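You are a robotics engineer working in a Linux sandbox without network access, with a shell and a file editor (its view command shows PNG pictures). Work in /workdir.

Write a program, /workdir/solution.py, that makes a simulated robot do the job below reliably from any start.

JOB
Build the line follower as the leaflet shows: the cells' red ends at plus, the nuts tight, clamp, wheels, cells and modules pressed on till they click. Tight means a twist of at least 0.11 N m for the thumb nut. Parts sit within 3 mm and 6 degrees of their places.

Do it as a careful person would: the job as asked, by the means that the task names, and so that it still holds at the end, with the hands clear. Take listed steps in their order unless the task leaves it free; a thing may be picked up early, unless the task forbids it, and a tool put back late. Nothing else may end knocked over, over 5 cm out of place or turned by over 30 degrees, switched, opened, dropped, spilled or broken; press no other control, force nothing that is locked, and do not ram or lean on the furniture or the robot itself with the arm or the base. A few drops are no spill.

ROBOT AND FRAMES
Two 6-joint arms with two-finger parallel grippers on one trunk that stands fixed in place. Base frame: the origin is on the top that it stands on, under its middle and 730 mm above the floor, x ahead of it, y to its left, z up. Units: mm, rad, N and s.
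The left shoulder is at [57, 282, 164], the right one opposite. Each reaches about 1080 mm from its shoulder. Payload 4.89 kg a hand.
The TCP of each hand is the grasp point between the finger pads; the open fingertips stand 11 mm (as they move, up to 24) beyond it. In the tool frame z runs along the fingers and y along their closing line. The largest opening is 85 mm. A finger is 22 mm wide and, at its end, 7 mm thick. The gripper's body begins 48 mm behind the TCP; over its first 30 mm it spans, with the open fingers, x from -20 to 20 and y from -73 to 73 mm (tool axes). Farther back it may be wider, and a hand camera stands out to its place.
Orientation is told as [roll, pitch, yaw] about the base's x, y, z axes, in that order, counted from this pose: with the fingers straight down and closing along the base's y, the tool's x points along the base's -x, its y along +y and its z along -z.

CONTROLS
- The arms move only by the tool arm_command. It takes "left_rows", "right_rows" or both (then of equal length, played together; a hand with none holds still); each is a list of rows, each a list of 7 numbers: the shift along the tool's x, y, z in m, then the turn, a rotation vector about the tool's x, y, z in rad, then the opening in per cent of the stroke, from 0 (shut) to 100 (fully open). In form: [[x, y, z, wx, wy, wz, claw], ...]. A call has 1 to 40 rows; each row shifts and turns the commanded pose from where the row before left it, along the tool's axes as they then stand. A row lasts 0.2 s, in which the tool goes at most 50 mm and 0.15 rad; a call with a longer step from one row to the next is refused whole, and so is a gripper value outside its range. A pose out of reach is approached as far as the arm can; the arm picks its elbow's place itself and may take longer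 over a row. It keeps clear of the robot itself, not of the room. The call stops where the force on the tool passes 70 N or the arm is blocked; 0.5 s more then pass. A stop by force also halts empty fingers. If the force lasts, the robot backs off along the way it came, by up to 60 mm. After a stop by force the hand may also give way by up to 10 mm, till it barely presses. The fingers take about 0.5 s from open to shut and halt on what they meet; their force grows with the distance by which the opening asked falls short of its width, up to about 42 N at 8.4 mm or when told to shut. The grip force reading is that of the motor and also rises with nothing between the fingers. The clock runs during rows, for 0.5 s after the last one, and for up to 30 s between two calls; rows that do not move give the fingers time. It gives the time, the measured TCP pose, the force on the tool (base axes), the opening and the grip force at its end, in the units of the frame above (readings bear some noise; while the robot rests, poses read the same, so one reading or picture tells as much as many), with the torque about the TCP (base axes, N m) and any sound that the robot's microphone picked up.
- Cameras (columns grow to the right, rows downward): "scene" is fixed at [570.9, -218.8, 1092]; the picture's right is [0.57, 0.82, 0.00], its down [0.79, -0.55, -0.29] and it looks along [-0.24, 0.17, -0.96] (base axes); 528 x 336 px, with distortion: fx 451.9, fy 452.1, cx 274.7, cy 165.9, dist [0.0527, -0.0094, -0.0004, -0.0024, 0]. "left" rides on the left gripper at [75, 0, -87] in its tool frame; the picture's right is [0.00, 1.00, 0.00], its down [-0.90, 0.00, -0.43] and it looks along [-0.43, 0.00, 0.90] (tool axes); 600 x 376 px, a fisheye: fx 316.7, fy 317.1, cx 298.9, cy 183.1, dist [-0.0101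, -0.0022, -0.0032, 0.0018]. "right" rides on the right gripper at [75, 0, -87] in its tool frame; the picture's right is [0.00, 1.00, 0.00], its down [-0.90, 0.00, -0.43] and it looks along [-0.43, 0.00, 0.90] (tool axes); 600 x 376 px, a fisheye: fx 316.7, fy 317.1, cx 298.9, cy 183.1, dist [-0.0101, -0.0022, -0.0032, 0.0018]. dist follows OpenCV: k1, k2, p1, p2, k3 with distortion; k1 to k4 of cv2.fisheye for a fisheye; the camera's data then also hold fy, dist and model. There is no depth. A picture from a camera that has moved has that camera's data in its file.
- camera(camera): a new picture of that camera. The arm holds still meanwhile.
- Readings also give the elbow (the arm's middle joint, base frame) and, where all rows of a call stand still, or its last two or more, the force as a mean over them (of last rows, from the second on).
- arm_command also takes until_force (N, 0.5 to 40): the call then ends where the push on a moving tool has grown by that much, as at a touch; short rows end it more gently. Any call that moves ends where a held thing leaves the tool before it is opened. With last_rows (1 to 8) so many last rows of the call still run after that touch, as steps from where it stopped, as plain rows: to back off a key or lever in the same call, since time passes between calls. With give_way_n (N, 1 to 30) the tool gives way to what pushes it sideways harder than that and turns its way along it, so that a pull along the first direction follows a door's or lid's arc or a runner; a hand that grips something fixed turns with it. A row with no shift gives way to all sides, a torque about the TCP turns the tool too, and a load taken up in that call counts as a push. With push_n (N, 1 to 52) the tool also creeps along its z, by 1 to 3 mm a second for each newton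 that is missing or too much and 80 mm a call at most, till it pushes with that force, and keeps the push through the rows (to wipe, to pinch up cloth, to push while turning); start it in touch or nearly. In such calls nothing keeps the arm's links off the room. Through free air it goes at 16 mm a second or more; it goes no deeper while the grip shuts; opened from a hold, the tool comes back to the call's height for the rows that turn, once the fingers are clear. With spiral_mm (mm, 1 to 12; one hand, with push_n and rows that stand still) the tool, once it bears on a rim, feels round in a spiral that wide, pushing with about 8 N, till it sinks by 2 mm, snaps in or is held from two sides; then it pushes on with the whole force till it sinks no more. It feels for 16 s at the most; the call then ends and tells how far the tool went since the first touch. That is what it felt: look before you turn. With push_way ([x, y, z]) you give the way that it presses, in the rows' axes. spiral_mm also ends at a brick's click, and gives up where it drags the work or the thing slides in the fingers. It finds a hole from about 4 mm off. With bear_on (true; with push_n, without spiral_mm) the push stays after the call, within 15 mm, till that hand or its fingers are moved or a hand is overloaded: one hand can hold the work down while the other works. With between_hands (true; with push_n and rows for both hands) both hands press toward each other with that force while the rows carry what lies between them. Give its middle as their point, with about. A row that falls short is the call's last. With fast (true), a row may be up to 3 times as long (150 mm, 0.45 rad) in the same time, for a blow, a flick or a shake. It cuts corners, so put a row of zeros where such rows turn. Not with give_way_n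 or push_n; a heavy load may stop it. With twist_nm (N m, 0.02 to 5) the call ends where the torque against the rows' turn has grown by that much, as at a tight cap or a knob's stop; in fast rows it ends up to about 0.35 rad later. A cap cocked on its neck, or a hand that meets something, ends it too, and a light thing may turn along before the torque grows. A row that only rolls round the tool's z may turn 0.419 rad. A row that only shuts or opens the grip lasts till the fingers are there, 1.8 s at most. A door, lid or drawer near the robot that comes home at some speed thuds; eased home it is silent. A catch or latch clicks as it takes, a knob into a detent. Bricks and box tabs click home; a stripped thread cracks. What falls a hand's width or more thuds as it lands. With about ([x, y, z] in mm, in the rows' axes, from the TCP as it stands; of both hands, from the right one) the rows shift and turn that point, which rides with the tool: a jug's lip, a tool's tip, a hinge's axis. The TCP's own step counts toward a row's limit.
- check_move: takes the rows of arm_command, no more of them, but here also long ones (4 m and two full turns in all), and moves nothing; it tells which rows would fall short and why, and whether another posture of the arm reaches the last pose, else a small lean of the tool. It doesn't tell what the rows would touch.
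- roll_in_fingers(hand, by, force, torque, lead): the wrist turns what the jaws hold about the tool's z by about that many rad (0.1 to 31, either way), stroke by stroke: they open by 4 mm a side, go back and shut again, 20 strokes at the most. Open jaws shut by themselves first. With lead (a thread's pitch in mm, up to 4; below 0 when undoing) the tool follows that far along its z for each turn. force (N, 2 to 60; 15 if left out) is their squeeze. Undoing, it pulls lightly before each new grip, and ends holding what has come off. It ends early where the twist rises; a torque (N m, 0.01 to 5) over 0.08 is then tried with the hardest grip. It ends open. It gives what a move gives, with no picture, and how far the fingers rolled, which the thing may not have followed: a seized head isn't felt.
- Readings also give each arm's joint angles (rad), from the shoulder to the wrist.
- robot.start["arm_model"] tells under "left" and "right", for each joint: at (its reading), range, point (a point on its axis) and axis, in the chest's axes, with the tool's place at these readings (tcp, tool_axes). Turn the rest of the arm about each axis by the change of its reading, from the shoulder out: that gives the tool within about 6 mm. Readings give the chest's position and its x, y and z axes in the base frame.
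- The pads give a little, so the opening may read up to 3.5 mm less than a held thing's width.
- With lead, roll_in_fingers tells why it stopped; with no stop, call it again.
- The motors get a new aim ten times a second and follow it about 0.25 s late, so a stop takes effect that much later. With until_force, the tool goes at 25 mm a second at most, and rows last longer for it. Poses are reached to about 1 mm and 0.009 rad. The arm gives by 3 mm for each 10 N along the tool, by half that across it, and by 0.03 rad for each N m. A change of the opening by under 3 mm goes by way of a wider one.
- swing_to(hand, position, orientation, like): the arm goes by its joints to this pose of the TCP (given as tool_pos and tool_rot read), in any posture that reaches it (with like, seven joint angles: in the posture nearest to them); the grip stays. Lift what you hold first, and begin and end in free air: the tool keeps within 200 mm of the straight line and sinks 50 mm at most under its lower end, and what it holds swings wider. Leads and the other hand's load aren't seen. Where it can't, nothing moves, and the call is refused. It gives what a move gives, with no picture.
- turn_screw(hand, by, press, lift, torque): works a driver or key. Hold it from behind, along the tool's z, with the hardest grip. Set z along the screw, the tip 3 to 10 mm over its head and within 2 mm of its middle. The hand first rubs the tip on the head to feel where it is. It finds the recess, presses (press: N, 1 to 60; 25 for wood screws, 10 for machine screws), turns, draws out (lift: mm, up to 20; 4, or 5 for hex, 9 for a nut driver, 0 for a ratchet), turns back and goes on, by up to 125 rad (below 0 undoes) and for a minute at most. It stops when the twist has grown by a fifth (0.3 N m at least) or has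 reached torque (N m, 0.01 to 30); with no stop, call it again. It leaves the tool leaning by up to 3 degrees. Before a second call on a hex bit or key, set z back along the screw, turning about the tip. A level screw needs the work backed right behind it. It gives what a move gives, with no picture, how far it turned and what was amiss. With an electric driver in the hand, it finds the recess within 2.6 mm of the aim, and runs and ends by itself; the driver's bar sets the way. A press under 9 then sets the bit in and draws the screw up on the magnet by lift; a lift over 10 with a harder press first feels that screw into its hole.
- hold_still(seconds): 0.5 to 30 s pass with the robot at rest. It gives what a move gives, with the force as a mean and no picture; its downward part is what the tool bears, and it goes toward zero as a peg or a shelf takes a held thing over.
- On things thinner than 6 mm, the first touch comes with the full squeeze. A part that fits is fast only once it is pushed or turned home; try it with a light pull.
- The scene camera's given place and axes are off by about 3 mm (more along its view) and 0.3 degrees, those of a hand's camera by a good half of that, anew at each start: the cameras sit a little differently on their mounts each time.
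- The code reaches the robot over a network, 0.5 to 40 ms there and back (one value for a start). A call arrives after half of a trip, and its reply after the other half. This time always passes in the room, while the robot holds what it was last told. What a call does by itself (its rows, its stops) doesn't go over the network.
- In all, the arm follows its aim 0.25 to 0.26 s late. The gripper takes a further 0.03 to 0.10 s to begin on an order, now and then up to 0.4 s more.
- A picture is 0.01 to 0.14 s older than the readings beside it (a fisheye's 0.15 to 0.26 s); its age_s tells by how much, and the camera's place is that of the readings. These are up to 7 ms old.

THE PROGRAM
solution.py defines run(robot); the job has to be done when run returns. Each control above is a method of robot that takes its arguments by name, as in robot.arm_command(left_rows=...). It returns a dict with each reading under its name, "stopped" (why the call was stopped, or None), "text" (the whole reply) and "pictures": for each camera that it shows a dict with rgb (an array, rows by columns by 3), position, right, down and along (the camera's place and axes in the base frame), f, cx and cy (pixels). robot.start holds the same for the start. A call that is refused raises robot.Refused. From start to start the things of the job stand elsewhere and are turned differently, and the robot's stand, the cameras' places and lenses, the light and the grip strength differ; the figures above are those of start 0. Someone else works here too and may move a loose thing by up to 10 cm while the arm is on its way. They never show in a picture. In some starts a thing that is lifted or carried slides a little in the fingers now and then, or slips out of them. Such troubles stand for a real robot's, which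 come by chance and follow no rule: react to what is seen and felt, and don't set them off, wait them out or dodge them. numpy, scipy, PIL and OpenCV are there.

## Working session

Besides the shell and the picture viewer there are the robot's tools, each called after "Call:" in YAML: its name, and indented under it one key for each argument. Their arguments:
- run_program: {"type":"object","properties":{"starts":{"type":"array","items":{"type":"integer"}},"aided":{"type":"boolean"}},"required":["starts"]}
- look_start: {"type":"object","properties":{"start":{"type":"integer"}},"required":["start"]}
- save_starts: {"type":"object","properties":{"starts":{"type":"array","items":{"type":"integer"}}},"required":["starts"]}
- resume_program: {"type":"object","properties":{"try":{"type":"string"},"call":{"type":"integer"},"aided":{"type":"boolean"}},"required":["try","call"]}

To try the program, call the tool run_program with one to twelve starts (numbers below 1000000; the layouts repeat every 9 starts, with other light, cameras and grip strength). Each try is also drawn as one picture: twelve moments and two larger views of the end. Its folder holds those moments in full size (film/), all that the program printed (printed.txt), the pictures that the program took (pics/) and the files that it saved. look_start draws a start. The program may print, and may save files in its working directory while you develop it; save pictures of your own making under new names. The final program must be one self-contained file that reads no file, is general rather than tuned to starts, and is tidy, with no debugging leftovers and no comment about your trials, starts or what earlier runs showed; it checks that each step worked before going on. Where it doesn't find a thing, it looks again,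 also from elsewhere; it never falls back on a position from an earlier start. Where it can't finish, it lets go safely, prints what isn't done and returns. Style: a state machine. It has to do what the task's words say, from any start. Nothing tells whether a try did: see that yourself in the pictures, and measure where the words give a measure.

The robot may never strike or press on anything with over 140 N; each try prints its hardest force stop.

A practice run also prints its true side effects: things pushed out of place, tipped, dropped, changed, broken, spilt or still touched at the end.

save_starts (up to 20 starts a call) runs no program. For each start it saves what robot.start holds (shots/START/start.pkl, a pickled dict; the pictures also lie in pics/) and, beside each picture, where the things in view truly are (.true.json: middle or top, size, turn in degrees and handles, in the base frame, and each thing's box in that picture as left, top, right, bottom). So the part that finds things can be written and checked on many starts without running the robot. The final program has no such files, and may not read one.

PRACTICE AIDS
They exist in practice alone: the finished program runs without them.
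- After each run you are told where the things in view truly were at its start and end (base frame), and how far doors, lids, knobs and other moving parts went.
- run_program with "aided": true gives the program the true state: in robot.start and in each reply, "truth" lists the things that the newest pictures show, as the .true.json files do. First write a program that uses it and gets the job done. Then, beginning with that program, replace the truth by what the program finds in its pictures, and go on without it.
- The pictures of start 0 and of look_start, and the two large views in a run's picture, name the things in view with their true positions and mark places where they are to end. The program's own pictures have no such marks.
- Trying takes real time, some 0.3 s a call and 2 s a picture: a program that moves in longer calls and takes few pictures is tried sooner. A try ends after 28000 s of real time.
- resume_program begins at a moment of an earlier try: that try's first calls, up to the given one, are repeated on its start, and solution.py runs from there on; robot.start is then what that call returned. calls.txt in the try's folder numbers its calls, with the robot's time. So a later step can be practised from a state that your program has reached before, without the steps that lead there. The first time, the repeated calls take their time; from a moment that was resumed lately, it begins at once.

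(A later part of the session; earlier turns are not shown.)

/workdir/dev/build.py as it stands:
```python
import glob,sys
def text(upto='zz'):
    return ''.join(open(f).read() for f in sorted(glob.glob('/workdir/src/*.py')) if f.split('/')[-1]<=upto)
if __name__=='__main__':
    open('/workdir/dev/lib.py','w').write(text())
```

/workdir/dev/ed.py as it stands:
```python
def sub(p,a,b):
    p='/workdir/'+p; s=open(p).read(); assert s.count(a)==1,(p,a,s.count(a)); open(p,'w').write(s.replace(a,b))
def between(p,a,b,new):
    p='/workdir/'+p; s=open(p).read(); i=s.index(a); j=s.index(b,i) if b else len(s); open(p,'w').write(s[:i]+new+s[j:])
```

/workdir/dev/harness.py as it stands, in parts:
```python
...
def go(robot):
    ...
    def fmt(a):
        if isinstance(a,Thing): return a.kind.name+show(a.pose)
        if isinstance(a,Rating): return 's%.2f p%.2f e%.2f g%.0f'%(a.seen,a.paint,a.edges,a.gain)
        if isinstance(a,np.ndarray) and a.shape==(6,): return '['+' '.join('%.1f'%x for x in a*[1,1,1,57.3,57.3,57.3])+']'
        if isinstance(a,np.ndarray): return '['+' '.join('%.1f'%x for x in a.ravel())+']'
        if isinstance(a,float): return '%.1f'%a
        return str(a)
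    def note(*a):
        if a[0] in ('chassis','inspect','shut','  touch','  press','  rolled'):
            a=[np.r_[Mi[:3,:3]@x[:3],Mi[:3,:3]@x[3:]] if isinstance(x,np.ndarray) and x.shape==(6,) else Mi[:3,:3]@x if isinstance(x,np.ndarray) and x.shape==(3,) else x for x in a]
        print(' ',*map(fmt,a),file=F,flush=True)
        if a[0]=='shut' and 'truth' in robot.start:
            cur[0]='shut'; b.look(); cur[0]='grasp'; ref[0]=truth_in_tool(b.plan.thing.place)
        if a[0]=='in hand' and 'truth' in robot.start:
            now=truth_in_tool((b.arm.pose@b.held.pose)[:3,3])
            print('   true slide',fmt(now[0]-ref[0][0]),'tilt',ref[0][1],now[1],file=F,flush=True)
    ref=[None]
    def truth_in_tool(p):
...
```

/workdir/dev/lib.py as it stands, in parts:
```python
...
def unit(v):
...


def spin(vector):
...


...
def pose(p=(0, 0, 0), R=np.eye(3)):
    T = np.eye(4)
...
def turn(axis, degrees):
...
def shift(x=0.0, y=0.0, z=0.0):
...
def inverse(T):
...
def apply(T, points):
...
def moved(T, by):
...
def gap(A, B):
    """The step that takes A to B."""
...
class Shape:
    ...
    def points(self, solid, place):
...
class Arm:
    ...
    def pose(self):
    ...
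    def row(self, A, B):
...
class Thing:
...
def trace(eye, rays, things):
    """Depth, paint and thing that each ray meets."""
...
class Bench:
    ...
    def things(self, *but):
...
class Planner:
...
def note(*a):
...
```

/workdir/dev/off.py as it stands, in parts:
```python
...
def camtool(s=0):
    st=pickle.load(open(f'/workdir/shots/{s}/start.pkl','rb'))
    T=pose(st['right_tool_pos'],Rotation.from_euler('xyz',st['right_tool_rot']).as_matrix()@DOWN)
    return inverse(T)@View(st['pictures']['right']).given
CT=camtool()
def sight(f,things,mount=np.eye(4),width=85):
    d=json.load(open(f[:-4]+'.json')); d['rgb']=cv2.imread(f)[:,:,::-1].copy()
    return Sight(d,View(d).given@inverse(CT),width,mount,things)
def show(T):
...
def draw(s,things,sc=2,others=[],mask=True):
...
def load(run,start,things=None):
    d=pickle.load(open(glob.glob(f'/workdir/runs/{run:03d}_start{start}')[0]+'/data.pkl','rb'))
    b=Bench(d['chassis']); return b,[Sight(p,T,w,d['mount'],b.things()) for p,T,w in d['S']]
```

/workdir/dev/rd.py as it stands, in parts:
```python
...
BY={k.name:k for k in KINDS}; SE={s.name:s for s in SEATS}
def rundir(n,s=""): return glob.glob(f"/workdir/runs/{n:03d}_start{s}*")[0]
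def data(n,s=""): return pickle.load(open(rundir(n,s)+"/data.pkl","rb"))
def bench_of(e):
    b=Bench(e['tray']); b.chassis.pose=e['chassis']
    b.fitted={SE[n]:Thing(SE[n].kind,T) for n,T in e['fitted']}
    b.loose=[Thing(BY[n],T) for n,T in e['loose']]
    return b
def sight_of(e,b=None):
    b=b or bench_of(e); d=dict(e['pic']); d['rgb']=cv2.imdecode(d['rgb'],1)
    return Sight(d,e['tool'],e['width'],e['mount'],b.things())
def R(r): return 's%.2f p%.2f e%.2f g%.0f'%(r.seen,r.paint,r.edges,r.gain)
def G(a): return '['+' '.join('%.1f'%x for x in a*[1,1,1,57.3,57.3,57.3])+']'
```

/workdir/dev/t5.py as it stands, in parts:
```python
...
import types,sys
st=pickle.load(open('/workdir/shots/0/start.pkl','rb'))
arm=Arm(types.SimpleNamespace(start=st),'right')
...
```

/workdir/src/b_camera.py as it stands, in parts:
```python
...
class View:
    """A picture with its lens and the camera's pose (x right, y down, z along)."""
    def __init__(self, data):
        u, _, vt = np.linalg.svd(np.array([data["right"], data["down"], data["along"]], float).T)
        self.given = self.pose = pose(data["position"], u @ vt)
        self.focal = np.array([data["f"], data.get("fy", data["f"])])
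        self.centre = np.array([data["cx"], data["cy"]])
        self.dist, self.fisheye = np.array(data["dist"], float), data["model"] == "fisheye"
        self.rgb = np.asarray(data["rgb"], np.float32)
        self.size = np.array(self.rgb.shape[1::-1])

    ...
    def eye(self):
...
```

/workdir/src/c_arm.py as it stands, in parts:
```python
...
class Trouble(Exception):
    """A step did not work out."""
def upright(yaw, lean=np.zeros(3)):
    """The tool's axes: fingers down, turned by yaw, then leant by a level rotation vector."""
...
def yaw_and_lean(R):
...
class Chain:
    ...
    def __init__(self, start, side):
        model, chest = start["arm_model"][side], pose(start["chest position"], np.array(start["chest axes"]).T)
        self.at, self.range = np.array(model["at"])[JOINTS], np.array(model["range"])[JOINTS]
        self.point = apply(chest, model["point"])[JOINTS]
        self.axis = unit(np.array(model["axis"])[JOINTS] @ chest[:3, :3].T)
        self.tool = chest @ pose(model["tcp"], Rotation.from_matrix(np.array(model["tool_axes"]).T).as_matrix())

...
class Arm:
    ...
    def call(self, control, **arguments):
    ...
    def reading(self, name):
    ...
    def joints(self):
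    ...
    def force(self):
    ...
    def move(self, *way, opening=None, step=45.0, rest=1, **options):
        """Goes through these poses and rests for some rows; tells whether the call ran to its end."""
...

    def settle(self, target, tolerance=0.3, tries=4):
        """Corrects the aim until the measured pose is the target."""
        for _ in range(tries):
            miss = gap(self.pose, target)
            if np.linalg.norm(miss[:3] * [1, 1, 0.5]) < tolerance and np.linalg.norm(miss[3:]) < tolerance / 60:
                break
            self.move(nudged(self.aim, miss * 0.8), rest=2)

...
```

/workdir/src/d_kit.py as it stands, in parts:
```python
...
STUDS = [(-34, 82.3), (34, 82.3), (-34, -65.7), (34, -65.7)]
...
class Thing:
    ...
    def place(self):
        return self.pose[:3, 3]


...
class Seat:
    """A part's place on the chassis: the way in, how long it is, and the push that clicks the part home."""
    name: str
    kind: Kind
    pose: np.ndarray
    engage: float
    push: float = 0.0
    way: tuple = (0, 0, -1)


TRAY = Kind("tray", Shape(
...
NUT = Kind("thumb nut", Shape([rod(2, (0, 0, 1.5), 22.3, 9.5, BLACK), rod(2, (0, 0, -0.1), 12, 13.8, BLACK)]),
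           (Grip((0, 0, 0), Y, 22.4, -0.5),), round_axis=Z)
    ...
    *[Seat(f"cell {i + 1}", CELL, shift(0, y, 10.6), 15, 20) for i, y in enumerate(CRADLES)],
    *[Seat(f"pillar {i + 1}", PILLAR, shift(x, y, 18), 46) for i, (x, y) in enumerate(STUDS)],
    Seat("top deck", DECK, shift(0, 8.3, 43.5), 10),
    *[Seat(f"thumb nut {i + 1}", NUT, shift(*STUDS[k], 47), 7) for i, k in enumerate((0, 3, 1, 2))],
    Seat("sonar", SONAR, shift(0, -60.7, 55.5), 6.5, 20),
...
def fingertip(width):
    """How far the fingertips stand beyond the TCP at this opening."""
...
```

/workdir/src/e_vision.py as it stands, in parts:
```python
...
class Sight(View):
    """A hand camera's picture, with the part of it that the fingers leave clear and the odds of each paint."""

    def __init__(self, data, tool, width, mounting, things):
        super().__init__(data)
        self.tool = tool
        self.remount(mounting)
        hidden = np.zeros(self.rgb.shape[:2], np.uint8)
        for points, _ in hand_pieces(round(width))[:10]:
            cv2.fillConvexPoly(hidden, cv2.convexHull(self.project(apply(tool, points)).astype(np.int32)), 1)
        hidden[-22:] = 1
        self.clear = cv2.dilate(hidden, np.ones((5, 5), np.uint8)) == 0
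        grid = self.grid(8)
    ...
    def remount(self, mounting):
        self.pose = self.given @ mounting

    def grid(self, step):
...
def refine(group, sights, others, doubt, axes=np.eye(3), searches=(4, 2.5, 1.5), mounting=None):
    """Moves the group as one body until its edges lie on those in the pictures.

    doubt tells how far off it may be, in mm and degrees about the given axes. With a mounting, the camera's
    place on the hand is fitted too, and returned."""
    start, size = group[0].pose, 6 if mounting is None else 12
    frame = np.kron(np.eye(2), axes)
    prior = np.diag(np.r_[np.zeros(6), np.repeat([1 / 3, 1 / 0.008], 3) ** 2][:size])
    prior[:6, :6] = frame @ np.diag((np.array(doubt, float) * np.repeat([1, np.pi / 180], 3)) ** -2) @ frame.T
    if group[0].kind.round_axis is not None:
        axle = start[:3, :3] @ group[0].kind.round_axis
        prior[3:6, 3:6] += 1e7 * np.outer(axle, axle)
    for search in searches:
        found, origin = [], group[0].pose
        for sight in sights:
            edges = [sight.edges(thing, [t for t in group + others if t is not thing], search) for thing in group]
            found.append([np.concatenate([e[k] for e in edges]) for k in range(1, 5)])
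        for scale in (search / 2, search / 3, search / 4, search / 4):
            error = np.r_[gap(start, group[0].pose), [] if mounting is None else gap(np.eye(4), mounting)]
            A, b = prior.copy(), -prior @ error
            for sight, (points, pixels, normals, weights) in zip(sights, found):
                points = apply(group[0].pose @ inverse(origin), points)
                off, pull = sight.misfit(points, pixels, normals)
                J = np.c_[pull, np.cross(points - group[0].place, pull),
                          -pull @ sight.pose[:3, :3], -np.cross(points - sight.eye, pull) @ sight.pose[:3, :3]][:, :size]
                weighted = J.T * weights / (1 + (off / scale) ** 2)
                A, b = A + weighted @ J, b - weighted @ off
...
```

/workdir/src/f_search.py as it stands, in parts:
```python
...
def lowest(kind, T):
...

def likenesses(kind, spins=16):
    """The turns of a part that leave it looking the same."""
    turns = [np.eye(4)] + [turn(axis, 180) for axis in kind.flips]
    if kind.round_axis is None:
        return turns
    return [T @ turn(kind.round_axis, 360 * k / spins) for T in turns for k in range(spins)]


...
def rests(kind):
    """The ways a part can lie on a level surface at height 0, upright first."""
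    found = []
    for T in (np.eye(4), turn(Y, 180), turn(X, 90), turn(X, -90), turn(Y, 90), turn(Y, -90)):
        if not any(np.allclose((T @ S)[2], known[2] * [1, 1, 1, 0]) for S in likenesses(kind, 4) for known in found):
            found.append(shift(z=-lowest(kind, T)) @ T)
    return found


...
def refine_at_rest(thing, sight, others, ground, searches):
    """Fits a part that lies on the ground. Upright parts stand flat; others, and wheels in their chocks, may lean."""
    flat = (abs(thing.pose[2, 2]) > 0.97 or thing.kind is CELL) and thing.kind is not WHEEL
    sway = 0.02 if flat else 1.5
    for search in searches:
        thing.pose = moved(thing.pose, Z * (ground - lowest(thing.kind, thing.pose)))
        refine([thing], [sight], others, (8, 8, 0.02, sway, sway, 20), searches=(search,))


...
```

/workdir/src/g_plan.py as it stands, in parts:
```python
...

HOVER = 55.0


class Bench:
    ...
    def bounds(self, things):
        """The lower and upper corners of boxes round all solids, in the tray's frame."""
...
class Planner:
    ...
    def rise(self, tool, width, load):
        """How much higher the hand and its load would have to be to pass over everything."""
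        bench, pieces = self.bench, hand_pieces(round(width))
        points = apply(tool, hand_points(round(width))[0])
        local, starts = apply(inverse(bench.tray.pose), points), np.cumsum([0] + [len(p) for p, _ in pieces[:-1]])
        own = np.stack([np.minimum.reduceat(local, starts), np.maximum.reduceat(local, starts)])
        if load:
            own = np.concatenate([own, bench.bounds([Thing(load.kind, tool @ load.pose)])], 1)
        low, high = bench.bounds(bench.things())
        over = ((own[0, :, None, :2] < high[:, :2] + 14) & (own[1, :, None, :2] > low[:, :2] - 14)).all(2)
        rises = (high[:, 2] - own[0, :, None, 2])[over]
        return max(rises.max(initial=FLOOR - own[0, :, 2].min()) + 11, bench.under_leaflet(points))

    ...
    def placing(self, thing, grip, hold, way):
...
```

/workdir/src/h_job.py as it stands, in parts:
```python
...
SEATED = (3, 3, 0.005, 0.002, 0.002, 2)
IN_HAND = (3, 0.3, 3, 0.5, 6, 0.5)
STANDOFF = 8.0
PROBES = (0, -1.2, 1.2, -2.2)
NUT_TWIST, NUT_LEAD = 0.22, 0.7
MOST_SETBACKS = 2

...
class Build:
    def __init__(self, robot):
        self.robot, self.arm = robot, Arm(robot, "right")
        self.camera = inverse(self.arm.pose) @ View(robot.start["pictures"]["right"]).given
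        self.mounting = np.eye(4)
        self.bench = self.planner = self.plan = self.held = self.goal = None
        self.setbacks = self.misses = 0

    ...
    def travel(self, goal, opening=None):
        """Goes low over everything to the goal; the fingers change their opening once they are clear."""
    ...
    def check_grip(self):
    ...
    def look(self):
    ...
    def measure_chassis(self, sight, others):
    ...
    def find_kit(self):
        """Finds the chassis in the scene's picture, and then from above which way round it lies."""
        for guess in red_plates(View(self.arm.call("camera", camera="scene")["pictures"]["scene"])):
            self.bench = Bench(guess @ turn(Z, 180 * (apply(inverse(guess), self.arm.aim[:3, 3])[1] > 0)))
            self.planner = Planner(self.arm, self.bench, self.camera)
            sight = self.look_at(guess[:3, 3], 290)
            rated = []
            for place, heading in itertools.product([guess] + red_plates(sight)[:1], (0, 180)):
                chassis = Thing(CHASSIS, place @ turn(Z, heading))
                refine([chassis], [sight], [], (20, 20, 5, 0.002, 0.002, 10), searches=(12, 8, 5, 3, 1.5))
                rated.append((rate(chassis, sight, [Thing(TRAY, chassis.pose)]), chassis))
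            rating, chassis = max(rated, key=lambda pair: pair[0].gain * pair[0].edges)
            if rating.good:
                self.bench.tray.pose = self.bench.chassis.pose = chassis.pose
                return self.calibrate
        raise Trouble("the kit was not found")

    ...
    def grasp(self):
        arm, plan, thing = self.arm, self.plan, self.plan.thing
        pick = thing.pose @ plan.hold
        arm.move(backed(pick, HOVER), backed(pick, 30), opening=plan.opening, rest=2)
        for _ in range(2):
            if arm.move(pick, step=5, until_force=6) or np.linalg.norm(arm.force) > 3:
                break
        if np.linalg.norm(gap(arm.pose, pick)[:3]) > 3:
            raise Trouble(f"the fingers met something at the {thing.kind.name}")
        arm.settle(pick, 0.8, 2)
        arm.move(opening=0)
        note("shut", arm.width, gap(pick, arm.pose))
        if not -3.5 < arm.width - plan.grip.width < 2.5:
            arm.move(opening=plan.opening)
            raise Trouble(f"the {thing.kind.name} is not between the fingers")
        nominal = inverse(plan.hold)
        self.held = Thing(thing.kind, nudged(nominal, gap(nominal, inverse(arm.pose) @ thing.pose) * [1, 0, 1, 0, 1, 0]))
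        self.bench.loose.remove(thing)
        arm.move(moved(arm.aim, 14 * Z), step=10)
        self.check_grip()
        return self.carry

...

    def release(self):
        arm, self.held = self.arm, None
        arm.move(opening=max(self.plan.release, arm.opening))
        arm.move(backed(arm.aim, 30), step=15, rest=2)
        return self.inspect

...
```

```bash
cd /workdir/dev; python - <<'EOF'
from ed import *
sub('src/b_camera.py','self.given = self.pose = pose(data["position"], u @ vt)','self.pose = pose(data["position"], u @ vt)')
sub('src/e_vision.py','''    """A hand camera's picture, with the part of it that the fingers leave clear and the odds of each paint."""
''','''    """A hand camera's picture, with the part of it that the fingers leave clear and the odds of each paint.

    Its pose follows from the tool's and from the camera's mounting on the hand."""
''')
sub('src/e_vision.py','self.pose = self.given @ mounting','self.pose = self.tool @ mounting')
sub('src/e_vision.py','''    start, size = group[0].pose, 6 if mounting is None else 12
''','''    start, told, size = group[0].pose, mounting, 6 if mounting is None else 12
''')
sub('src/e_vision.py','else gap(np.eye(4), mounting)]','else gap(np.eye(4), inverse(told) @ mounting)]')
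sub('src/e_vision.py','np.repeat([1 / 3, 1 / 0.008], 3)','np.repeat([1 / 4, 1 / 0.008], 3)')
sub('src/h_job.py','''        self.camera = inverse(self.arm.pose) @ View(robot.start["pictures"]["right"]).given
        self.mounting = np.eye(4)
''','''        self.mounting = inverse(self.arm.pose) @ View(robot.start["pictures"]["right"]).pose
''')
sub('src/h_job.py','Planner(self.arm, self.bench, self.camera)','Planner(self.arm, self.bench, self.mounting)')
sub('dev/off.py',"View(st['pictures']['right']).given","View(st['pictures']['right']).pose")
sub('dev/off.py',"Sight(d,View(d).given@inverse(CT),width,mount,things)","Sight(d,View(d).pose@inverse(CT),width,CT@mount,things)")
sub('dev/off.py',"Sight(p,T,w,d['mount'],b.things())","Sight(p,T,w,inverse(T)@View(p).pose@d['mount'],b.things())")
s=open('rd.py').read()
s=s.replace('''def data(n,s=""): return pickle.load(open(rundir(n,s)+"/data.pkl","rb"))''','''def data(n,s=""):
    d=pickle.load(open(rundir(n,s)+"/data.pkl","rb"))
    if 18<=n<=20:
        A=np.concatenate([np.c_[e['tool'][:3,:3],np.eye(3)] for e in d['S']]); B=np.concatenate([np.array(e['pic']['position'])-e['tool'][:3,3] for e in d['S']]); w=np.r_[0,0,1e-2,0,0,0]
        x=np.linalg.lstsq(np.vstack([A,np.diag(w)]),np.r_[B,w*[0,0,-87,0,0,0]],rcond=None)[0]; C=pose(x[:3],CT[:3,:3]); f=lambda T:moved(T,-x[3:])
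        for e in d['S']:
            e['mount']=C@e['mount']; e['tray']=f(e['tray']); e['chassis']=f(e['chassis']); e['fitted']=[(k,f(T)) for k,T in e['fitted']]; e['loose']=[(k,f(T)) for k,T in e['loose']]
            if e['held']: e['held']=(e['held'][0],moved(e['held'][1],-(e['tool'][:3,:3].T@x[3:])*[0,0,1]))
    return d
def pairs(d):
    A=None
    for i,e in enumerate(d['S']):
        if e['state']=='shut': A=e
        if e['state']=='carry' and A is not None: yield i,A,e''')
open('rd.py','w').write(s)
EOF
python build.py; cat > t23.py <<'EOF'
from rd import *
d=data(20,5); ims=[]; seen=set()
for i,A,B in pairs(d):
    k=B['held'][0]
    if k in seen or k in('wheel','pillar','clamp'): continue
    seen.add(k); row=[]
    for x in (A,B):
        s=sight_of(x); im=draw(s,[],2,mask=False)[2*150:2*350,2*200:2*400]; row.append(im)
    ims+=row
grid(ims,4)
EOF
OMP_NUM_THREADS=1 python t23.py
```

```text
(no output)
```

View /workdir/v/a.png

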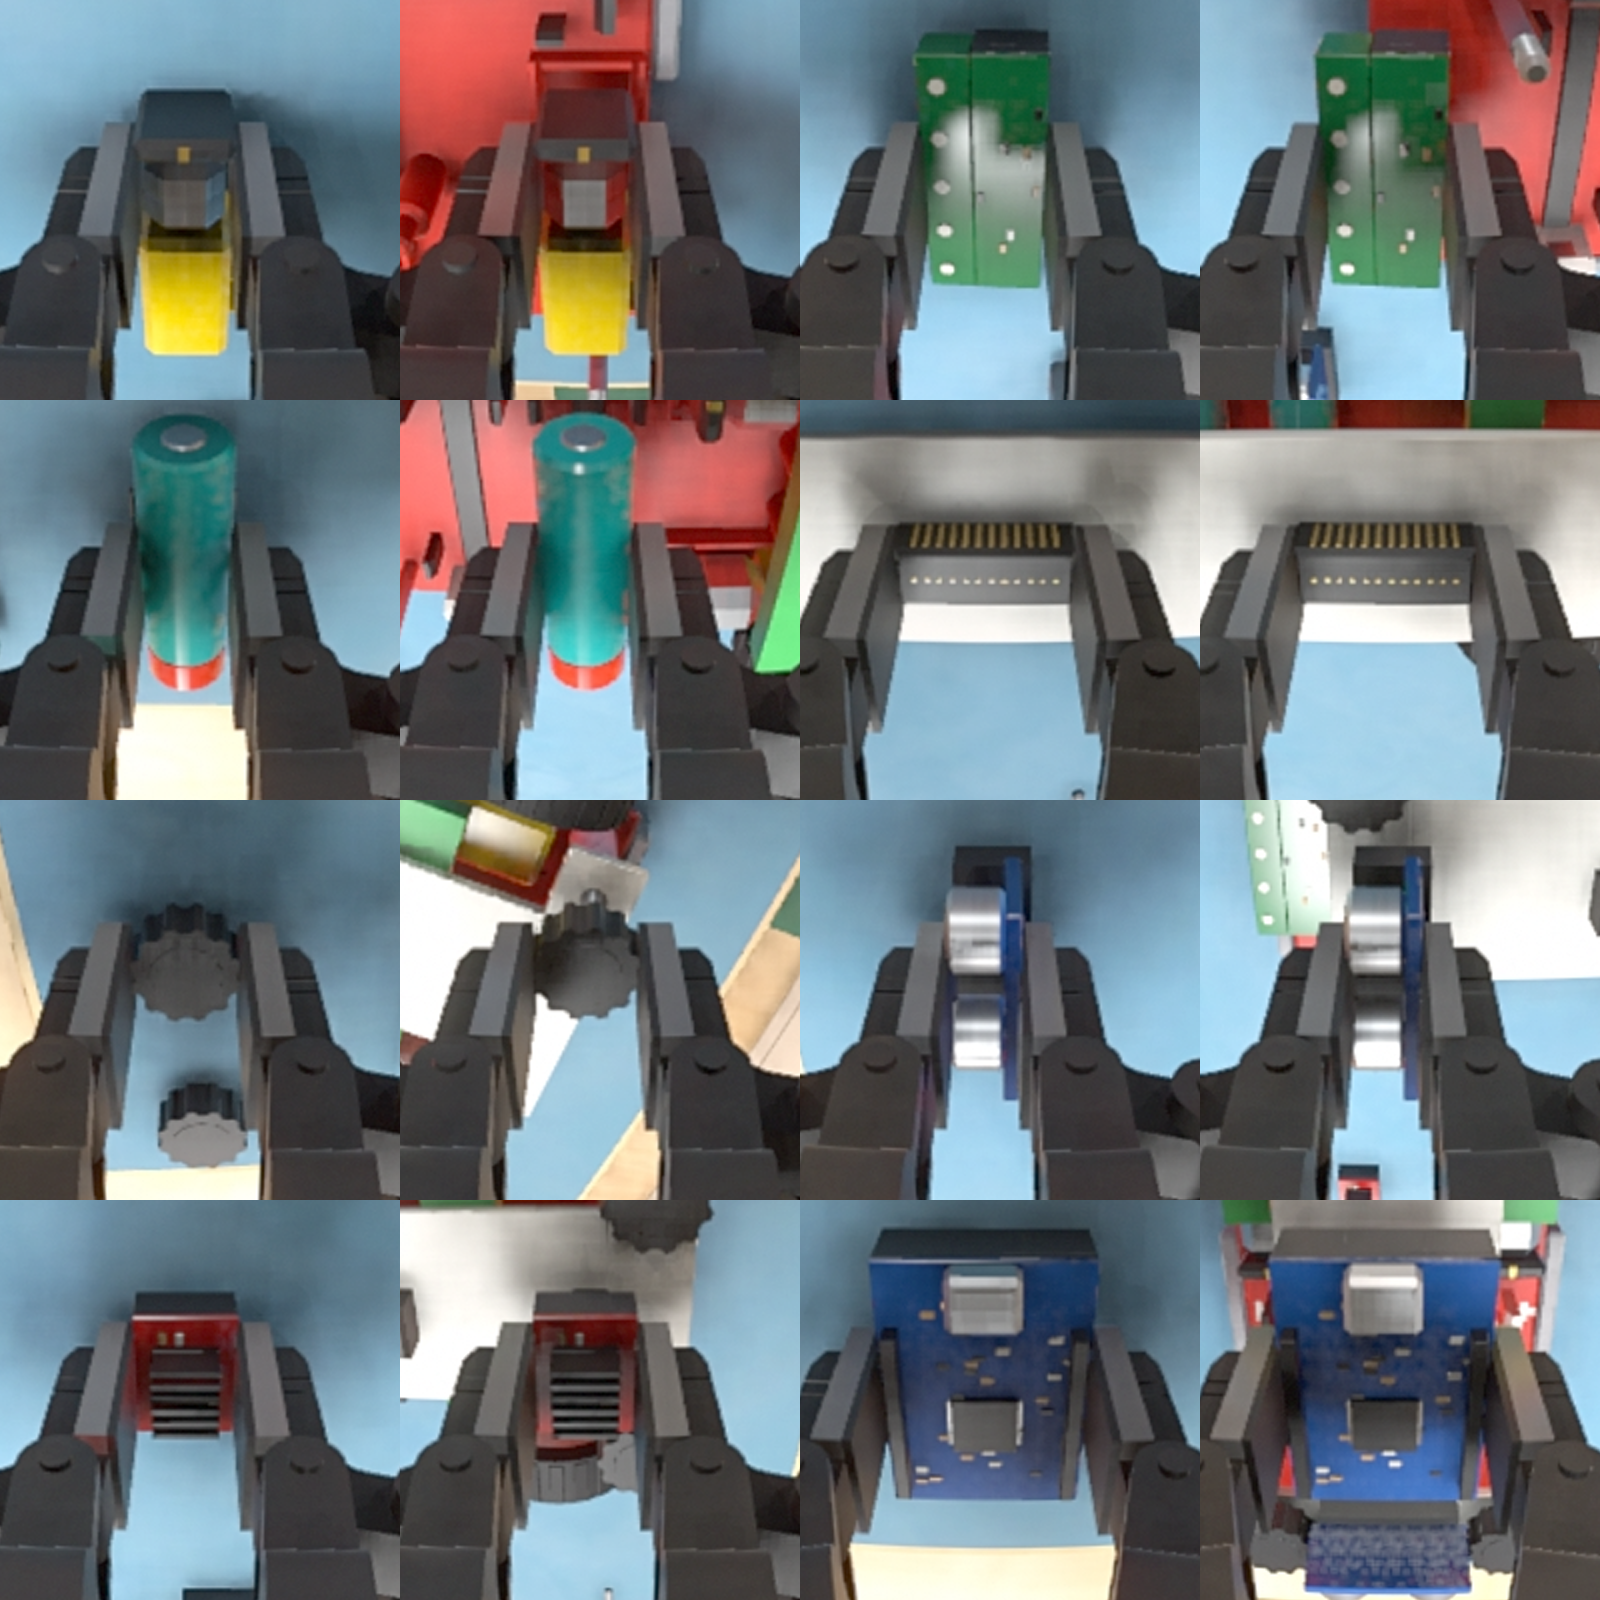

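```bash
cd /workdir/dev; cat >> ../src/e_vision.py <<'EOF'


def edge_field(sight, blur):
    """The edges of a picture as vectors with doubled angles, so that the sign of the contrast drops out."""
    image = cv2.GaussianBlur(np.sqrt(sight.rgb), (0, 0), 0.7)
    square = ((np.gradient(image, axis=1) + 1j * np.gradient(image, axis=0)) ** 2).sum(2)
    field = sight.clear * square / (np.abs(square) ** 0.75 + 0.15)
    return cv2.GaussianBlur(np.dstack([field.real, field.imag]).astype(np.float32), (0, 0), blur)


class Imprint:
    """How a part shows between the fingers before it is lifted; later pictures tell how it has slid since."""

    def __init__(self, sight, part, pivot):
        self.pose, self.pivot = part.pose, apply(part.pose, pivot)
        pixels = sight.grid(1)
        rays = sight.rays(pixels)
        depth = trace(sight.eye, rays.reshape(-1, 3), [Thing(part.kind, sight.tool @ part.pose)])[0].reshape(sight.clear.shape)
        depth = np.where(np.isfinite(depth), depth, cv2.erode(np.minimum(depth, 1e4), np.ones((7, 7))))
        strength = np.linalg.norm(edge_field(sight, 0.5), axis=2) * (depth < 1e4)
        chosen = np.flatnonzero(strength > 0.3 * np.percentile(strength[strength > 0], 95))
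        chosen = np.unravel_index(np.random.default_rng(0).permutation(chosen)[:700], strength.shape)
        self.points = apply(inverse(sight.tool), sight.eye + rays[chosen] * depth[chosen][:, None]) - self.pivot
        self.vectors = edge_field(sight, 0.5)[chosen]

    def compare(self, sight):
        """The part's pose in the tool's frame, and how well the picture agrees with it (about 1 at best)."""
        down = unit(-sight.tool[2, :3] * [1, 0, 1])
        camera = inverse(sight.pose) @ sight.tool

        def motion(drop, side, tilt):
            return pose(self.pivot + drop * down + side * np.cross(Y, down)) @ turn(Y, tilt)

        def agreement(field, slides, count):
            local = np.array([apply(camera @ motion(*slide), self.points[:count]) for slide in slides])
            seen = cv2.remap(field, sight.pixels(local).astype(np.float32), None, cv2.INTER_LINEAR)
            fit = (seen * self.vectors[:count]).sum((1, 2)) / (self.vectors[:count] ** 2).sum()
            return fit * (1 - 0.03 * np.sqrt((slides / [15, 1.5, 5]) ** 2 + 0.01).sum(1) ** 0.8)

        slides = np.array(list(itertools.product(np.arange(-3, 20, 1.5), np.arange(-6, 7, 1.5), np.arange(-32, 33, 4))))
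        starts = slides[np.argsort(-agreement(edge_field(sight, 1.6), slides, 200))[:8]]
        field, steps, results = edge_field(sight, 0.5), np.array(list(itertools.product((0, -1, 1), repeat=3))), []
        for slide in [np.zeros(3), *starts]:
            for size in (0.7, 0.7, 0.7, 0.35, 0.35, 0.35, 0.15, 0.15):
                trials = slide + steps * size * [1, 1, 2]
                fits = agreement(field, trials, None)
                slide = trials[fits.argmax()]
            results.append((fits.max(), slide))
        fit, slide = max(results, key=lambda result: result[0])
        note("  slide", slide, results[0][0])
        return motion(*slide) @ pose(-self.pivot) @ self.pose, fit
EOF
python build.py; cat > t24.py <<'EOF'
from rd import *
import lib,sys
last=[None]
lib.note=lambda *a: last.__setitem__(0,a)
for run,st in eval(sys.argv[1]):
    d=data(run,st); TR=dict(d['TR']); lastA=None
    for i,A,B in pairs(d):
        if A is lastA and len(sys.argv)<3: continue
        lastA=A; k=BY[B['held'][0]]; t0=time.time()
        im=Imprint(sight_of(A),Thing(k,B['held'][1]),min(k.grips,key=lambda g:abs(g.width-A['width'])).point); T,fit=im.compare(sight_of(B))
        print('%s:%s %s %.2f/%.2f'%(st,B['seat'].replace('thumb ','')[:9],last[0][1].round(1),fit,last[0][2]),end=' | ')
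    print('\n')
EOF
time OMP_NUM_THREADS=1 python t24.py "[(20,4),(20,5),(19,3),(19,2)]" | sed 's/  */ /g'
```

```text
4:first mot [0. 0. 0.] 0.87/0.87 | 4:second mo [0. 0. 0.] 0.87/0.87 | 4:clamp [ 1.7 -0.2 -0.3] 0.92/0.92 | 4:first whe [0. 0. 0.] 0.77/0.77 | 4:second wh [0. 0. 0.] 0.87/0.87 | 4:line sens [0. 0. 0.] 0.84/0.84 | 4:cell 1 [0. 0. 0.] 0.82/0.82 | 4:cell 2 [-0.5 0. -0.1] 0.56/0.56 | 4:pillar 1 [0. 0. 0.] 0.42/0.42 | 4:pillar 2 [ 0.8 -0.2 0.9] 0.37/0.37 | 4:pillar 3 [ 1.2 -0.7 2.1] 0.61/0.61 | 4:pillar 4 [15.6 0.4 -5.9] 0.79/0.45 | 

5:first mot [0. 0. 0.] 0.78/0.78 | 5:second mo [0. 0. 0.] 0.88/0.88 | 5:clamp [0. 0. 0.] 1.01/1.01 | 5:first whe [0. 0. 0.] 0.79/0.79 | 5:second wh [0. 0. 0.] 0.84/0.84 | 5:line sens [0. 0. 0.] 0.87/0.87 | 5:cell 1 [0. 0. 0.] 0.90/0.90 | 5:cell 2 [0. 0. 0.] 0.83/0.83 | 5:pillar 1 [0. 0. 0.] 0.43/0.43 | 5:pillar 2 [0. 0. 0.] 0.80/0.80 | 5:pillar 3 [0. 0. 0.] 0.84/0.84 | 5:pillar 4 [0. 0. 0.] 0.71/0.71 | 5:top deck [0. 0. 0.] 0.77/0.77 | 5:nut 1 [ 0.8 -0.1 -0.2] 0.94/0.93 | 5:nut 2 [0. 0. 0.] 1.03/1.03 | 5:nut 3 [0. 0. 0.] 0.99/0.99 | 5:nut 4 [ 0. -0. 0.] 1.14/1.14 | 5:sonar [ 0.1 -0.1 0.4] 0.98/0.97 | 5:motor dri [0. 0. 0.] 0.82/0.82 | 5:controlle [0. 0. 0.] 0.81/0.81 | 

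3:first mot [0. 0. 0.] 0.78/0.78 | 3:second mo [0. 0. 0.] 0.79/0.79 | 3:clamp [0. 0. 0.] 0.95/0.95 | 3:first whe [0. 0. 0.] 0.83/0.83 | 3:second wh [0. 0. 0.] 0.84/0.84 | 3:second wh [0. 0. 0.] 0.90/0.90 | 3:second wh [0. 0. 0.] 0.92/0.92 | 3:second wh [0. 0. 0.] 0.91/0.91 | 3:second wh [0. 0. 0.] 0.91/0.91 | 

2:first mot [0. 0. 0.] 0.82/0.82 | 2:second mo [0.4 0.2 3.1] 0.84/0.84 | 2:clamp [0. 0. 0.] 0.90/0.90 | 2:first whe [0. 0. 0.] 0.82/0.82 | 2:second wh [0. 0. 0.] 0.84/0.84 | 2:second wh [0. 0. 0.] 0.83/0.83 | 2:second wh [0. 0. 0.] 0.82/0.82 | 2:second wh [0. 0. 0.] 0.85/0.85 | 2:second wh [0. 0. 0.] 0.87/0.87 | 

real	1m31.842s
user	1m28.461s
sys	0m2.404s
```

```bash
cd /workdir/dev; python - <<'EOF'
import pickle
st=pickle.load(open('/workdir/shots/0/start.pkl','rb')); print(st['arm_model']['right']['range'])
from ed import *
sub('src/d_kit.py','''    """A part's place on the chassis: the way in, how long it is, and the push that clicks the part home."""
''','''    """A part's place on the chassis and the way into it.

    The part engages so many mm ahead of its place. It is home at the click of a push, or else within its slack."""
''')
sub('src/d_kit.py','''    way: tuple = (0, 0, -1)
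''','''    way: tuple = (0, 0, -1)
    slack: float = 2.0
''')
sub('src/d_kit.py','shift(x, y, 18), 46)','shift(x, y, 18), 46, slack=10)')
sub('src/d_kit.py','shift(*STUDS[k], 47), 7)','shift(*STUDS[k], 47), 7, slack=5.3)')
sub('src/c_arm.py','''    def settle(self''','''    def roll(self, angle, **options):
        """Turns the tool about its own axis; tells whether the call ran to its end."""
        n = int(abs(angle) / 0.41) + 1
        rows = [self.row(np.eye(4), pose(R=spin(Z * angle / n)))] * n + [self.row(np.eye(4), np.eye(4))]
        self.call("arm_command", **{f"{self.side}_rows": rows}, **options)
        self.aim = self.pose
        return not self.reply["stopped"]

    def settle(self''')
sub('src/g_plan.py','''            own = np.concatenate([own, bench.bounds([Thing(load.kind, tool @ load.pose)])], 1)
''','''            own = np.concatenate([own, bench.bounds([Thing(load.kind, moved(tool @ load.pose, -SAG * Z))])], 1)
''')
sub('src/g_plan.py','HOVER = 55.0\n','HOVER, SAG = 55.0, 7.0\n')
sub('src/h_job.py','''IN_HAND = (3, 0.3, 3, 0.5, 6, 0.5)
STANDOFF = 8.0
''','')
sub('src/h_job.py','NUT_TWIST, NUT_LEAD = 0.22, 0.7','NUT_TWIST, NUT_LEAD, NUT_STROKE = 0.22, 0.7, 5.4')
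sub('src/h_job.py','self.held = self.goal = None','self.held = self.imprint = self.goal = None')
sub('src/h_job.py','''        arm.move(opening=0)
''','''        arm.move(opening=0, rest=2)
''')
between('src/h_job.py','''        self.bench.loose.remove(thing)
        arm.move(moved(arm.aim, 14 * Z)''','    def release(self):','''        self.imprint = Imprint(self.look(), self.held, plan.grip.point)
        self.bench.loose.remove(thing)
        arm.move(moved(arm.aim, 14 * Z), step=10)
        self.check_grip()
        return self.carry

    def way_in(self):
        """The tool's pose with the part at its goal, the way there, and how far ahead of it the part engages."""
        chassis, seat = self.bench.chassis.pose, self.plan.seat
        way, engage = (chassis[:3, :3] @ seat.way, seat.engage) if seat else (-Z, 2)
        return chassis @ self.goal @ inverse(self.held.pose), way, engage

    def carry(self):
        """Brings the part just short of its place, and measures it and the chassis in one picture."""
        arm, held, plan = self.arm, self.held, self.plan
        home, way, engage = self.way_in()
        short = moved(home, -way * (engage + 8 - SAG * way[2]))
        if np.linalg.norm(np.cross(gap(arm.aim, short)[:3], way)) > 8:
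            self.travel(short)
        else:
            arm.move(short, step=10, rest=3)
        sight = self.look()
        self.check_grip()
        expected, (held.pose, agreement) = held.pose, self.imprint.compare(sight)
        note("in hand", gap(expected, held.pose), "%.2f" % agreement)
        self.measure_chassis(sight, [Thing(held.kind, arm.pose @ held.pose)])
        if np.linalg.norm(gap(expected, held.pose) * [1, 1, 1, 30, 30, 30]) > 2:
            part = Thing(held.kind, self.bench.chassis.pose @ self.goal)
            if not self.planner.placing(part, plan.grip, inverse(held.pose), way)[0]:
                if plan.seat:
                    raise Trouble(f"the {held.kind.name} has slid too far in the fingers")
                askew = pose(part.place, (home @ held.pose)[:3, :3])
                self.goal = inverse(self.bench.chassis.pose) @ grounded(held.kind, askew, lowest(held.kind, part.pose))
        return self.insert

    def insert(self):
        """Feels the part into its place and presses it home."""
        arm, seat = self.arm, self.plan.seat
        home, way, engage = self.way_in()
        push, clicks, downward = seat.push if seat else 0, arm.clicks, way[2] < -0.5
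        home = home if downward else moved(home, Z * PROBES[self.misses])

        def left():
            return gap(arm.pose, home)[:3] @ way

        def is_home():
            return arm.clicks > clicks if push else left() < (seat.slack if seat else 20)

        def press(force, **options):
            for _ in range(4):
                before = left()
                rows = 3 + int(max(before - 3, 0) / 2)
                arm.move(rest=rows, push_n=force, push_way=(arm.pose[:3, :3].T @ way).tolist(), **options)
                note("  press", force, *options, left(), gap(home, arm.pose), arm.force, arm.clicks - clicks)
                if arm.clicks > clicks or options or before - left() < 1 or left() < (-5 if push else 1):
                    break

        ready = moved(home, -way * (engage + 3.5))
        arm.move(ready, rest=2)
        arm.settle(ready)
        arm.move(moved(arm.aim, way * (left() + 0.5)), step=2, until_force=5)
        note("  touch", left(), gap(home, arm.pose), arm.force, arm.clicks - clicks)
        self.check_grip()
        if push or left() > 1 or arm.force[2] < 1:
            press(10 if push else 5)
        if not is_home() and left() > engage - 2.5 and self.misses and downward:
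            press(max(push, 8), spiral_mm=3)
        if push and not is_home() and (left() < engage - 4 or self.misses and downward):
            press(push)
        self.check_grip()
        if is_home():
            return self.tighten if seat and seat.kind is NUT else self.release
        arm.move(moved(arm.aim, -way * max(engage + 6 - left(), 3)), step=5, rest=2)
        self.misses += 1
        if self.misses == len(PROBES):
            raise Trouble(f"the {self.held.kind.name} does not go into its place")
        return self.carry

    def centre_on_nut(self, height):
        """Sets the open hand upright over the stud."""
        arm, stud = self.arm, (self.bench.chassis.pose @ self.goal)[:3, 3]
        centred = pose(np.r_[stud[:2], height], upright(yaw_and_lean(arm.pose[:3, :3])[0]))
        arm.settle(centred, 0.6)

    def tighten(self):
        """Spins the nut most of the way down in long strokes, then rolls it in the fingers till it stands the twist."""
        arm, grip, rolled = self.arm, NUT.grips[0], 0
        height = (arm.pose @ self.held.pose)[2, 3] + fingertip(grip.width) - grip.depth
        self.held = None
        for _ in range(6):
            arm.move(opening=grip.width + 8)
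            self.centre_on_nut(height)
            arm.roll(-NUT_STROKE / 2 - arm.joints[5])
            self.centre_on_nut(height)
            arm.move(opening=grip.width - 3)
            height -= NUT_LEAD * NUT_STROKE / (2 * np.pi)
            ok = arm.roll(NUT_STROKE, twist_nm=NUT_TWIST / 2)
            note("  stroke", arm.width, arm.force, arm.reading("torque") * 100, arm.reply["stopped"])
            if not ok:
                break
        arm.move(opening=grip.width + 8)
        arm.roll(-arm.joints[5])
        while rolled < 50:
            self.centre_on_nut(height)
            reply = arm.call("roll_in_fingers", hand="right", by=31, force=15, torque=NUT_TWIST, lead=NUT_LEAD)
            arm.aim, arm.opening, rolled = arm.pose, arm.width, rolled + max(reply["fingers rolled"], 3)
            note("  rolled", rolled, reply["stopped"])
            height = arm.pose[2, 3]
            if "torque asked for" in (reply["stopped"] or ""):
                return self.release
        raise Trouble("the nut did not come tight")

''')
sub('src/f_search.py','''def likenesses(''','''def grounded(kind, T, ground):
    return moved(T, Z * (ground - lowest(kind, T)))


def likenesses(''')
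sub('src/f_search.py','moved(thing.pose, Z * (ground - lowest(thing.kind, thing.pose)))','grounded(thing.kind, thing.pose, ground)')
sub('src/f_search.py','found.append(shift(z=-lowest(kind, T)) @ T)','found.append(grounded(kind, T, 0))')
sub('src/h_job.py','MOST_SETBACKS = 2','MOST_SETBACKS = 4')
sub('dev/harness.py','''        if a[0]=='shut' and 'truth' in robot.start:
            cur[0]='shut'; b.look(); cur[0]='grasp'; ref[0]=truth_in_tool(b.plan.thing.place)
        if a[0]=='in hand' and 'truth' in robot.start:
            now=truth_in_tool((b.arm.pose@b.held.pose)[:3,3])
            print('   true slide',fmt(now[0]-ref[0][0]),'tilt',ref[0][1],now[1],file=F,flush=True)
''','''        if a[0]=='in hand' and 'truth' in robot.start:
            now=truth_in_tool((b.arm.pose@b.held.pose)[:3,3])
            if 1.6<np.linalg.norm(now[0]-ref[0][0])<30 or np.linalg.norm(now[0])<40 and abs(now[1]-ref[0][1])>4: print('   true slide',fmt(now[0]-ref[0][0]),'tilt',ref[0][1],now[1],file=F,flush=True)
''')
sub('dev/harness.py','''        return s
''','''        if cur[0]=='grasp':
            S[-1]['state']='shut'
            if 'truth' in robot.start: ref[0]=truth_in_tool(b.plan.thing.place)
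        return s
''')
sub('src/e_vision.py','''        note("  slide", slide, results[0][0])
''','')
EOF
python build.py; cat > lg.py <<'EOF'
"""compact log: python lg.py RUN [START] -> one line per step, anomalies in full"""
import sys,glob,re
import numpy as np
for d in sorted(glob.glob('/workdir/runs/%03d_start%s'%(int(sys.argv[1]),sys.argv[2] if len(sys.argv)>2 else '*'))):
    L=open(d+'/log.txt').read().split('\n'); print('==',d[-10:]); blocks=[]
    for l in L:
        if l.startswith('choose') and (not blocks or re.sub(' t=.*','',l)!=re.sub(' t=.*','',blocks[-1][0])): blocks.append([l])
        elif blocks: blocks[-1].append(l)
        elif l.startswith('!!'): print(l)
    out=[]
    for b in blocks:
        name=re.sub('choose | t=.*','',b[0]); txt='\n'.join(b); fl=[]
        for l in b:
            if l.startswith(('!!','Trace','  File')) or 'Error' in l or 'true slide' in l or 'forgot' in l or 'found' in l or ' call ' in l or 'aside' in l or 'DROP' in l or 'lost' in l: fl.append(re.sub(' +',' ',l)[:int(sys.argv[3]) if len(sys.argv)>3 else 90])
            if 'in hand' in l:
                v=np.array(re.search(r'\[(.*?)\]',l).group(1).split(),float)
                if np.abs(v).max()>1.5: fl.append(l.strip())
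        n=txt.count(' touch '); h=txt.count(' hover ')
        if fl or n>1 or h>1: out.append('  %s: touches %d hovers %d; '%(name,n,h)+';'.join(fl))
    print('\n'.join(out)); print('  last:',[l for l in L if 'real=' in l][-1])
EOF
python lg.py 20
```

```text
[[-2.96706, 2.96706], [-1.65806, 1.95477], [0.0, 0.0], [0.03491, 2.86234], [-1.15192, 4.76475], [-2.96706, 2.96706], [-3.05433, 3.05433]]
== 020_start4
  first motor: touches 1 hovers 1; in hand [5.7 0.2 -3.8 0.1 -2.1 -0.1] s0.85 p0.61 e0.34 g7368 s0.84 p0.52 e0.40 g6208; true slide [0.3 0.1 -0.1] tilt 90 90
  second motor: touches 1 hovers 1; in hand [-0.7 0.1 2.2 0.0 -5.3 -0.0] s0.87 p0.68 e0.32 g8565 s0.88 p0.64 e0.38 g8097; true slide [0.1 0.5 -0.5] tilt 90 91
  clamp: touches 1 hovers 1; in hand [-0.1 0.6 1.8 0.1 -0.1 0.2] s0.93 p0.91 e0.22 g17411 s0.92 p0.96 e0.94 g18444 SLID; true slide [0.1 -0.5 1.2] tilt 0 0
  first wheel: touches 1 hovers 1;  true slide [0.5 0.0 0.5] tilt 87 90
  second wheel: touches 1 hovers 1; in hand [-0.8 0.5 2.2 -0.0 0.0 0.3] s0.94 p0.95 e0.49 g30322 s0.95 p0.97 e0.80 g30991 SLID; true slide [0.2 -0.5 0.6] tilt 87 91
  line sensor: touches 1 hovers 2;  true slide [-0.2 -0.0 0.1] tilt 3 3
  cell 1: touches 1 hovers 1;  true slide [-0.0 -0.4 0.3] tilt 1 1
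  cell 2: touches 1 hovers 2;  call 194 arm_command ['stopped in row 16 (right hand): the held thing left the tool; the ;!! carry: the cell slipped out; found cell(414.7 -260.8 17.8 | 0 -0 114); true slide [0.2 -0.4 -1.3] tilt 5 20
  pillar 1: touches 1 hovers 1;  true slide [-0.1 0.4 -0.0] tilt 1 1
  pillar 2: touches 2 hovers 1; in hand [-3.1 0.0 0.6 0.0 0.5 0.0] s0.82 p0.61 e0.12 g969 s0.82 p0.74 e0.65 g1801 SLID; true slide [-0.5 0.2 0.2] tilt 1 0;in hand [-2.3 -0.0 -0.6 0.1 0.4 0.0] s0.82 p0.61 e0.06 g971 s0.82 p0.75 e0.64 g1799 SLID; true slide [0.1 -0.4 -0.5] tilt 1 1
  pillar 3: touches 3 hovers 1;  true slide [1.0 -0.2 -0.7] tilt 1 2;in hand [-0.7 0.1 0.0 -0.1 1.9 -0.0] s0.88 p0.59 e0.39 g1780 s0.90 p0.58 e0.35 g1823; true slide [0.3 -0.5 -0.7] tilt 1 1; true slide [0.7 0.6 -0.8] tilt 1 1
  pillar 4: touches 12 hovers 1; in hand [1.4 0.0 2.3 0.0 -2.1 0.0] s0.76 p0.59 e0.10 g512 s0.75 p0.78 e0.41 g1185 SLID; true slide [-6.4 -0.0 11.5] tilt 0 4;in hand [1.9 0.1 2.2 0.1 -2.9 0.0] s0.76 p0.56 e0.06 g517 s0.78 p0.77 e0.37 g1266 SLID; true slide [-5.8 -0.6 12.4] tilt 0 2;in hand [0.7 0.1 2.1 0.1 -0.6 0.0] s0.76 p0.58 e0.08 g697 s0.77 p0.86 e0.50 g1423 SLID; true slide [-6.2 -0.6 11.8] tilt 0 2;in hand [0.4 0.0 3.0 0.0 0.6 0.0] s0.76 p0.61 e0.10 g692 s0.76 p0.83 e0.50 g1345 SLID; true slide [-6.5 -0.7 12.3] tilt 0 1;!! insert: the pillar does not go into its place; true slide [-12.0 0.8 7.8] tilt 0 26; true slide [-7.9 -0.4 1.0] tilt 0 38; true slide [-8.2 -0.7 0.6] tilt 0 38; true slide [-7.8 -0.5 1.5] tilt 0 38;!! insert: the pillar does not go into its place; true slide [-8.1 -0.4 1.3] tilt 0 38;in hand [-0.1 0.0 0.2 -0.0 -3.0 -0.0] s0.76 p0.73 e0.05 g646 s0.75 p0.82 e0.33 g781 SLID; true slide [-7.8 -0.3 0.6] tilt 0 39; true slide [-8.1 -0.1 1.2] tilt 0 39; true slide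 [-8.9 0.1 0.5] tilt 0 40;!! insert: the pillar does not go into its place;!! Not done: pillar 4, top deck, thumb nut 1, thumb nut 2, thumb nut 3, thumb nut 4, sonar
  last: give_up pillar 4 t=678 real=1116 call=451 pic=79
== 020_start5
  first motor: touches 1 hovers 1; in hand [0.3 -0.1 1.0 -0.1 -5.4 0.1] s0.86 p0.57 e0.47 g7635 s0.89 p0.54 e0.54 g7512; true slide [-0.9 0.4 -0.3] tilt 90 90
  second motor: touches 1 hovers 1; in hand [0.7 -0.1 1.3 0.1 -5.3 -0.2] s0.89 p0.63 e0.47 g8416 s0.88 p0.57 e0.50 g7666; true slide [0.2 0.4 -0.4] tilt 90 90
  clamp: touches 1 hovers 1;  true slide [0.3 -0.5 -0.3] tilt 0 0
  first wheel: touches 3 hovers 1;  true slide [-0.6 -0.3 -0.3] tilt 87 89; true slide [-0.4 0.1 -0.3] tilt 87 90; true slide [-0.3 -0.3 0.4] tilt 87 90
  second wheel: touches 1 hovers 1;  true slide [-0.5 0.7 0.1] tilt 88 91
  line sensor: touches 1 hovers 1;  true slide [0.4 -0.3 0.4] tilt 3 3
  cell 1: touches 1 hovers 1;  true slide [0.1 0.2 -0.4] tilt 0 0
  cell 2: touches 1 hovers 1;  true slide [-0.1 1.0 0.6] tilt 1 21
  pillar 1: touches 1 hovers 1;  true slide [-0.4 0.6 0.3] tilt 1 1
  pillar 2: touches 2 hovers 1; in hand [-0.6 0.2 1.6 0.0 1.6 0.0] s0.90 p0.33 e0.54 g1575 s0.89 p0.33 e0.60 g1455; true slide [0.5 -0.4 -0.5] tilt 0 0;in hand [-0.4 0.2 1.6 0.1 1.8 0.0] s0.90 p0.36 e0.50 g1568 s0.89 p0.36 e0.61 g1419; true slide [0.5 -0.2 -0.1] tilt 0 0
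  pillar 3: touches 1 hovers 1;  true slide [0.1 -0.7 0.1] tilt 1 1
  pillar 4: touches 1 hovers 1;  true slide [-0.2 0.3 0.2] tilt 0 0
  top deck: touches 1 hovers 1;  true slide [-0.0 -1.0 0.8] tilt 0 0
  thumb nut 1: touches 1 hovers 1;  true slide [1.2 0.2 -0.0] tilt 1 1
  thumb nut 2: touches 1 hovers 1;  true slide [-0.8 -0.3 0.0] tilt 0 0
  thumb nut 3: touches 1 hovers 1;  true slide [-0.6 -0.9 0.2] tilt 1 1
  thumb nut 4: touches 1 hovers 1;  true slide [-298.8 -39.1 129.1] tilt 0 0
  sonar: touches 1 hovers 1;  true slide [-115.7 -55.8 44.6] tilt 0 0
  motor driver: touches 1 hovers 2; in hand [-1.0 0.3 1.0 0.1 -2.2 0.0] s0.87 p0.59 e0.42 g3931 s0.86 p0.65 e0.53 g4200; true slide [-128.8 -1.2 46.2] tilt 0 0
  controller: touches 1 hovers 1;  true slide [-277.2 10.3 53.9] tilt 0 0
  None: touches 0 hovers 0; !! The line follower is built.
  last: finish None t=1359 real=2178 call=527 pic=98
```

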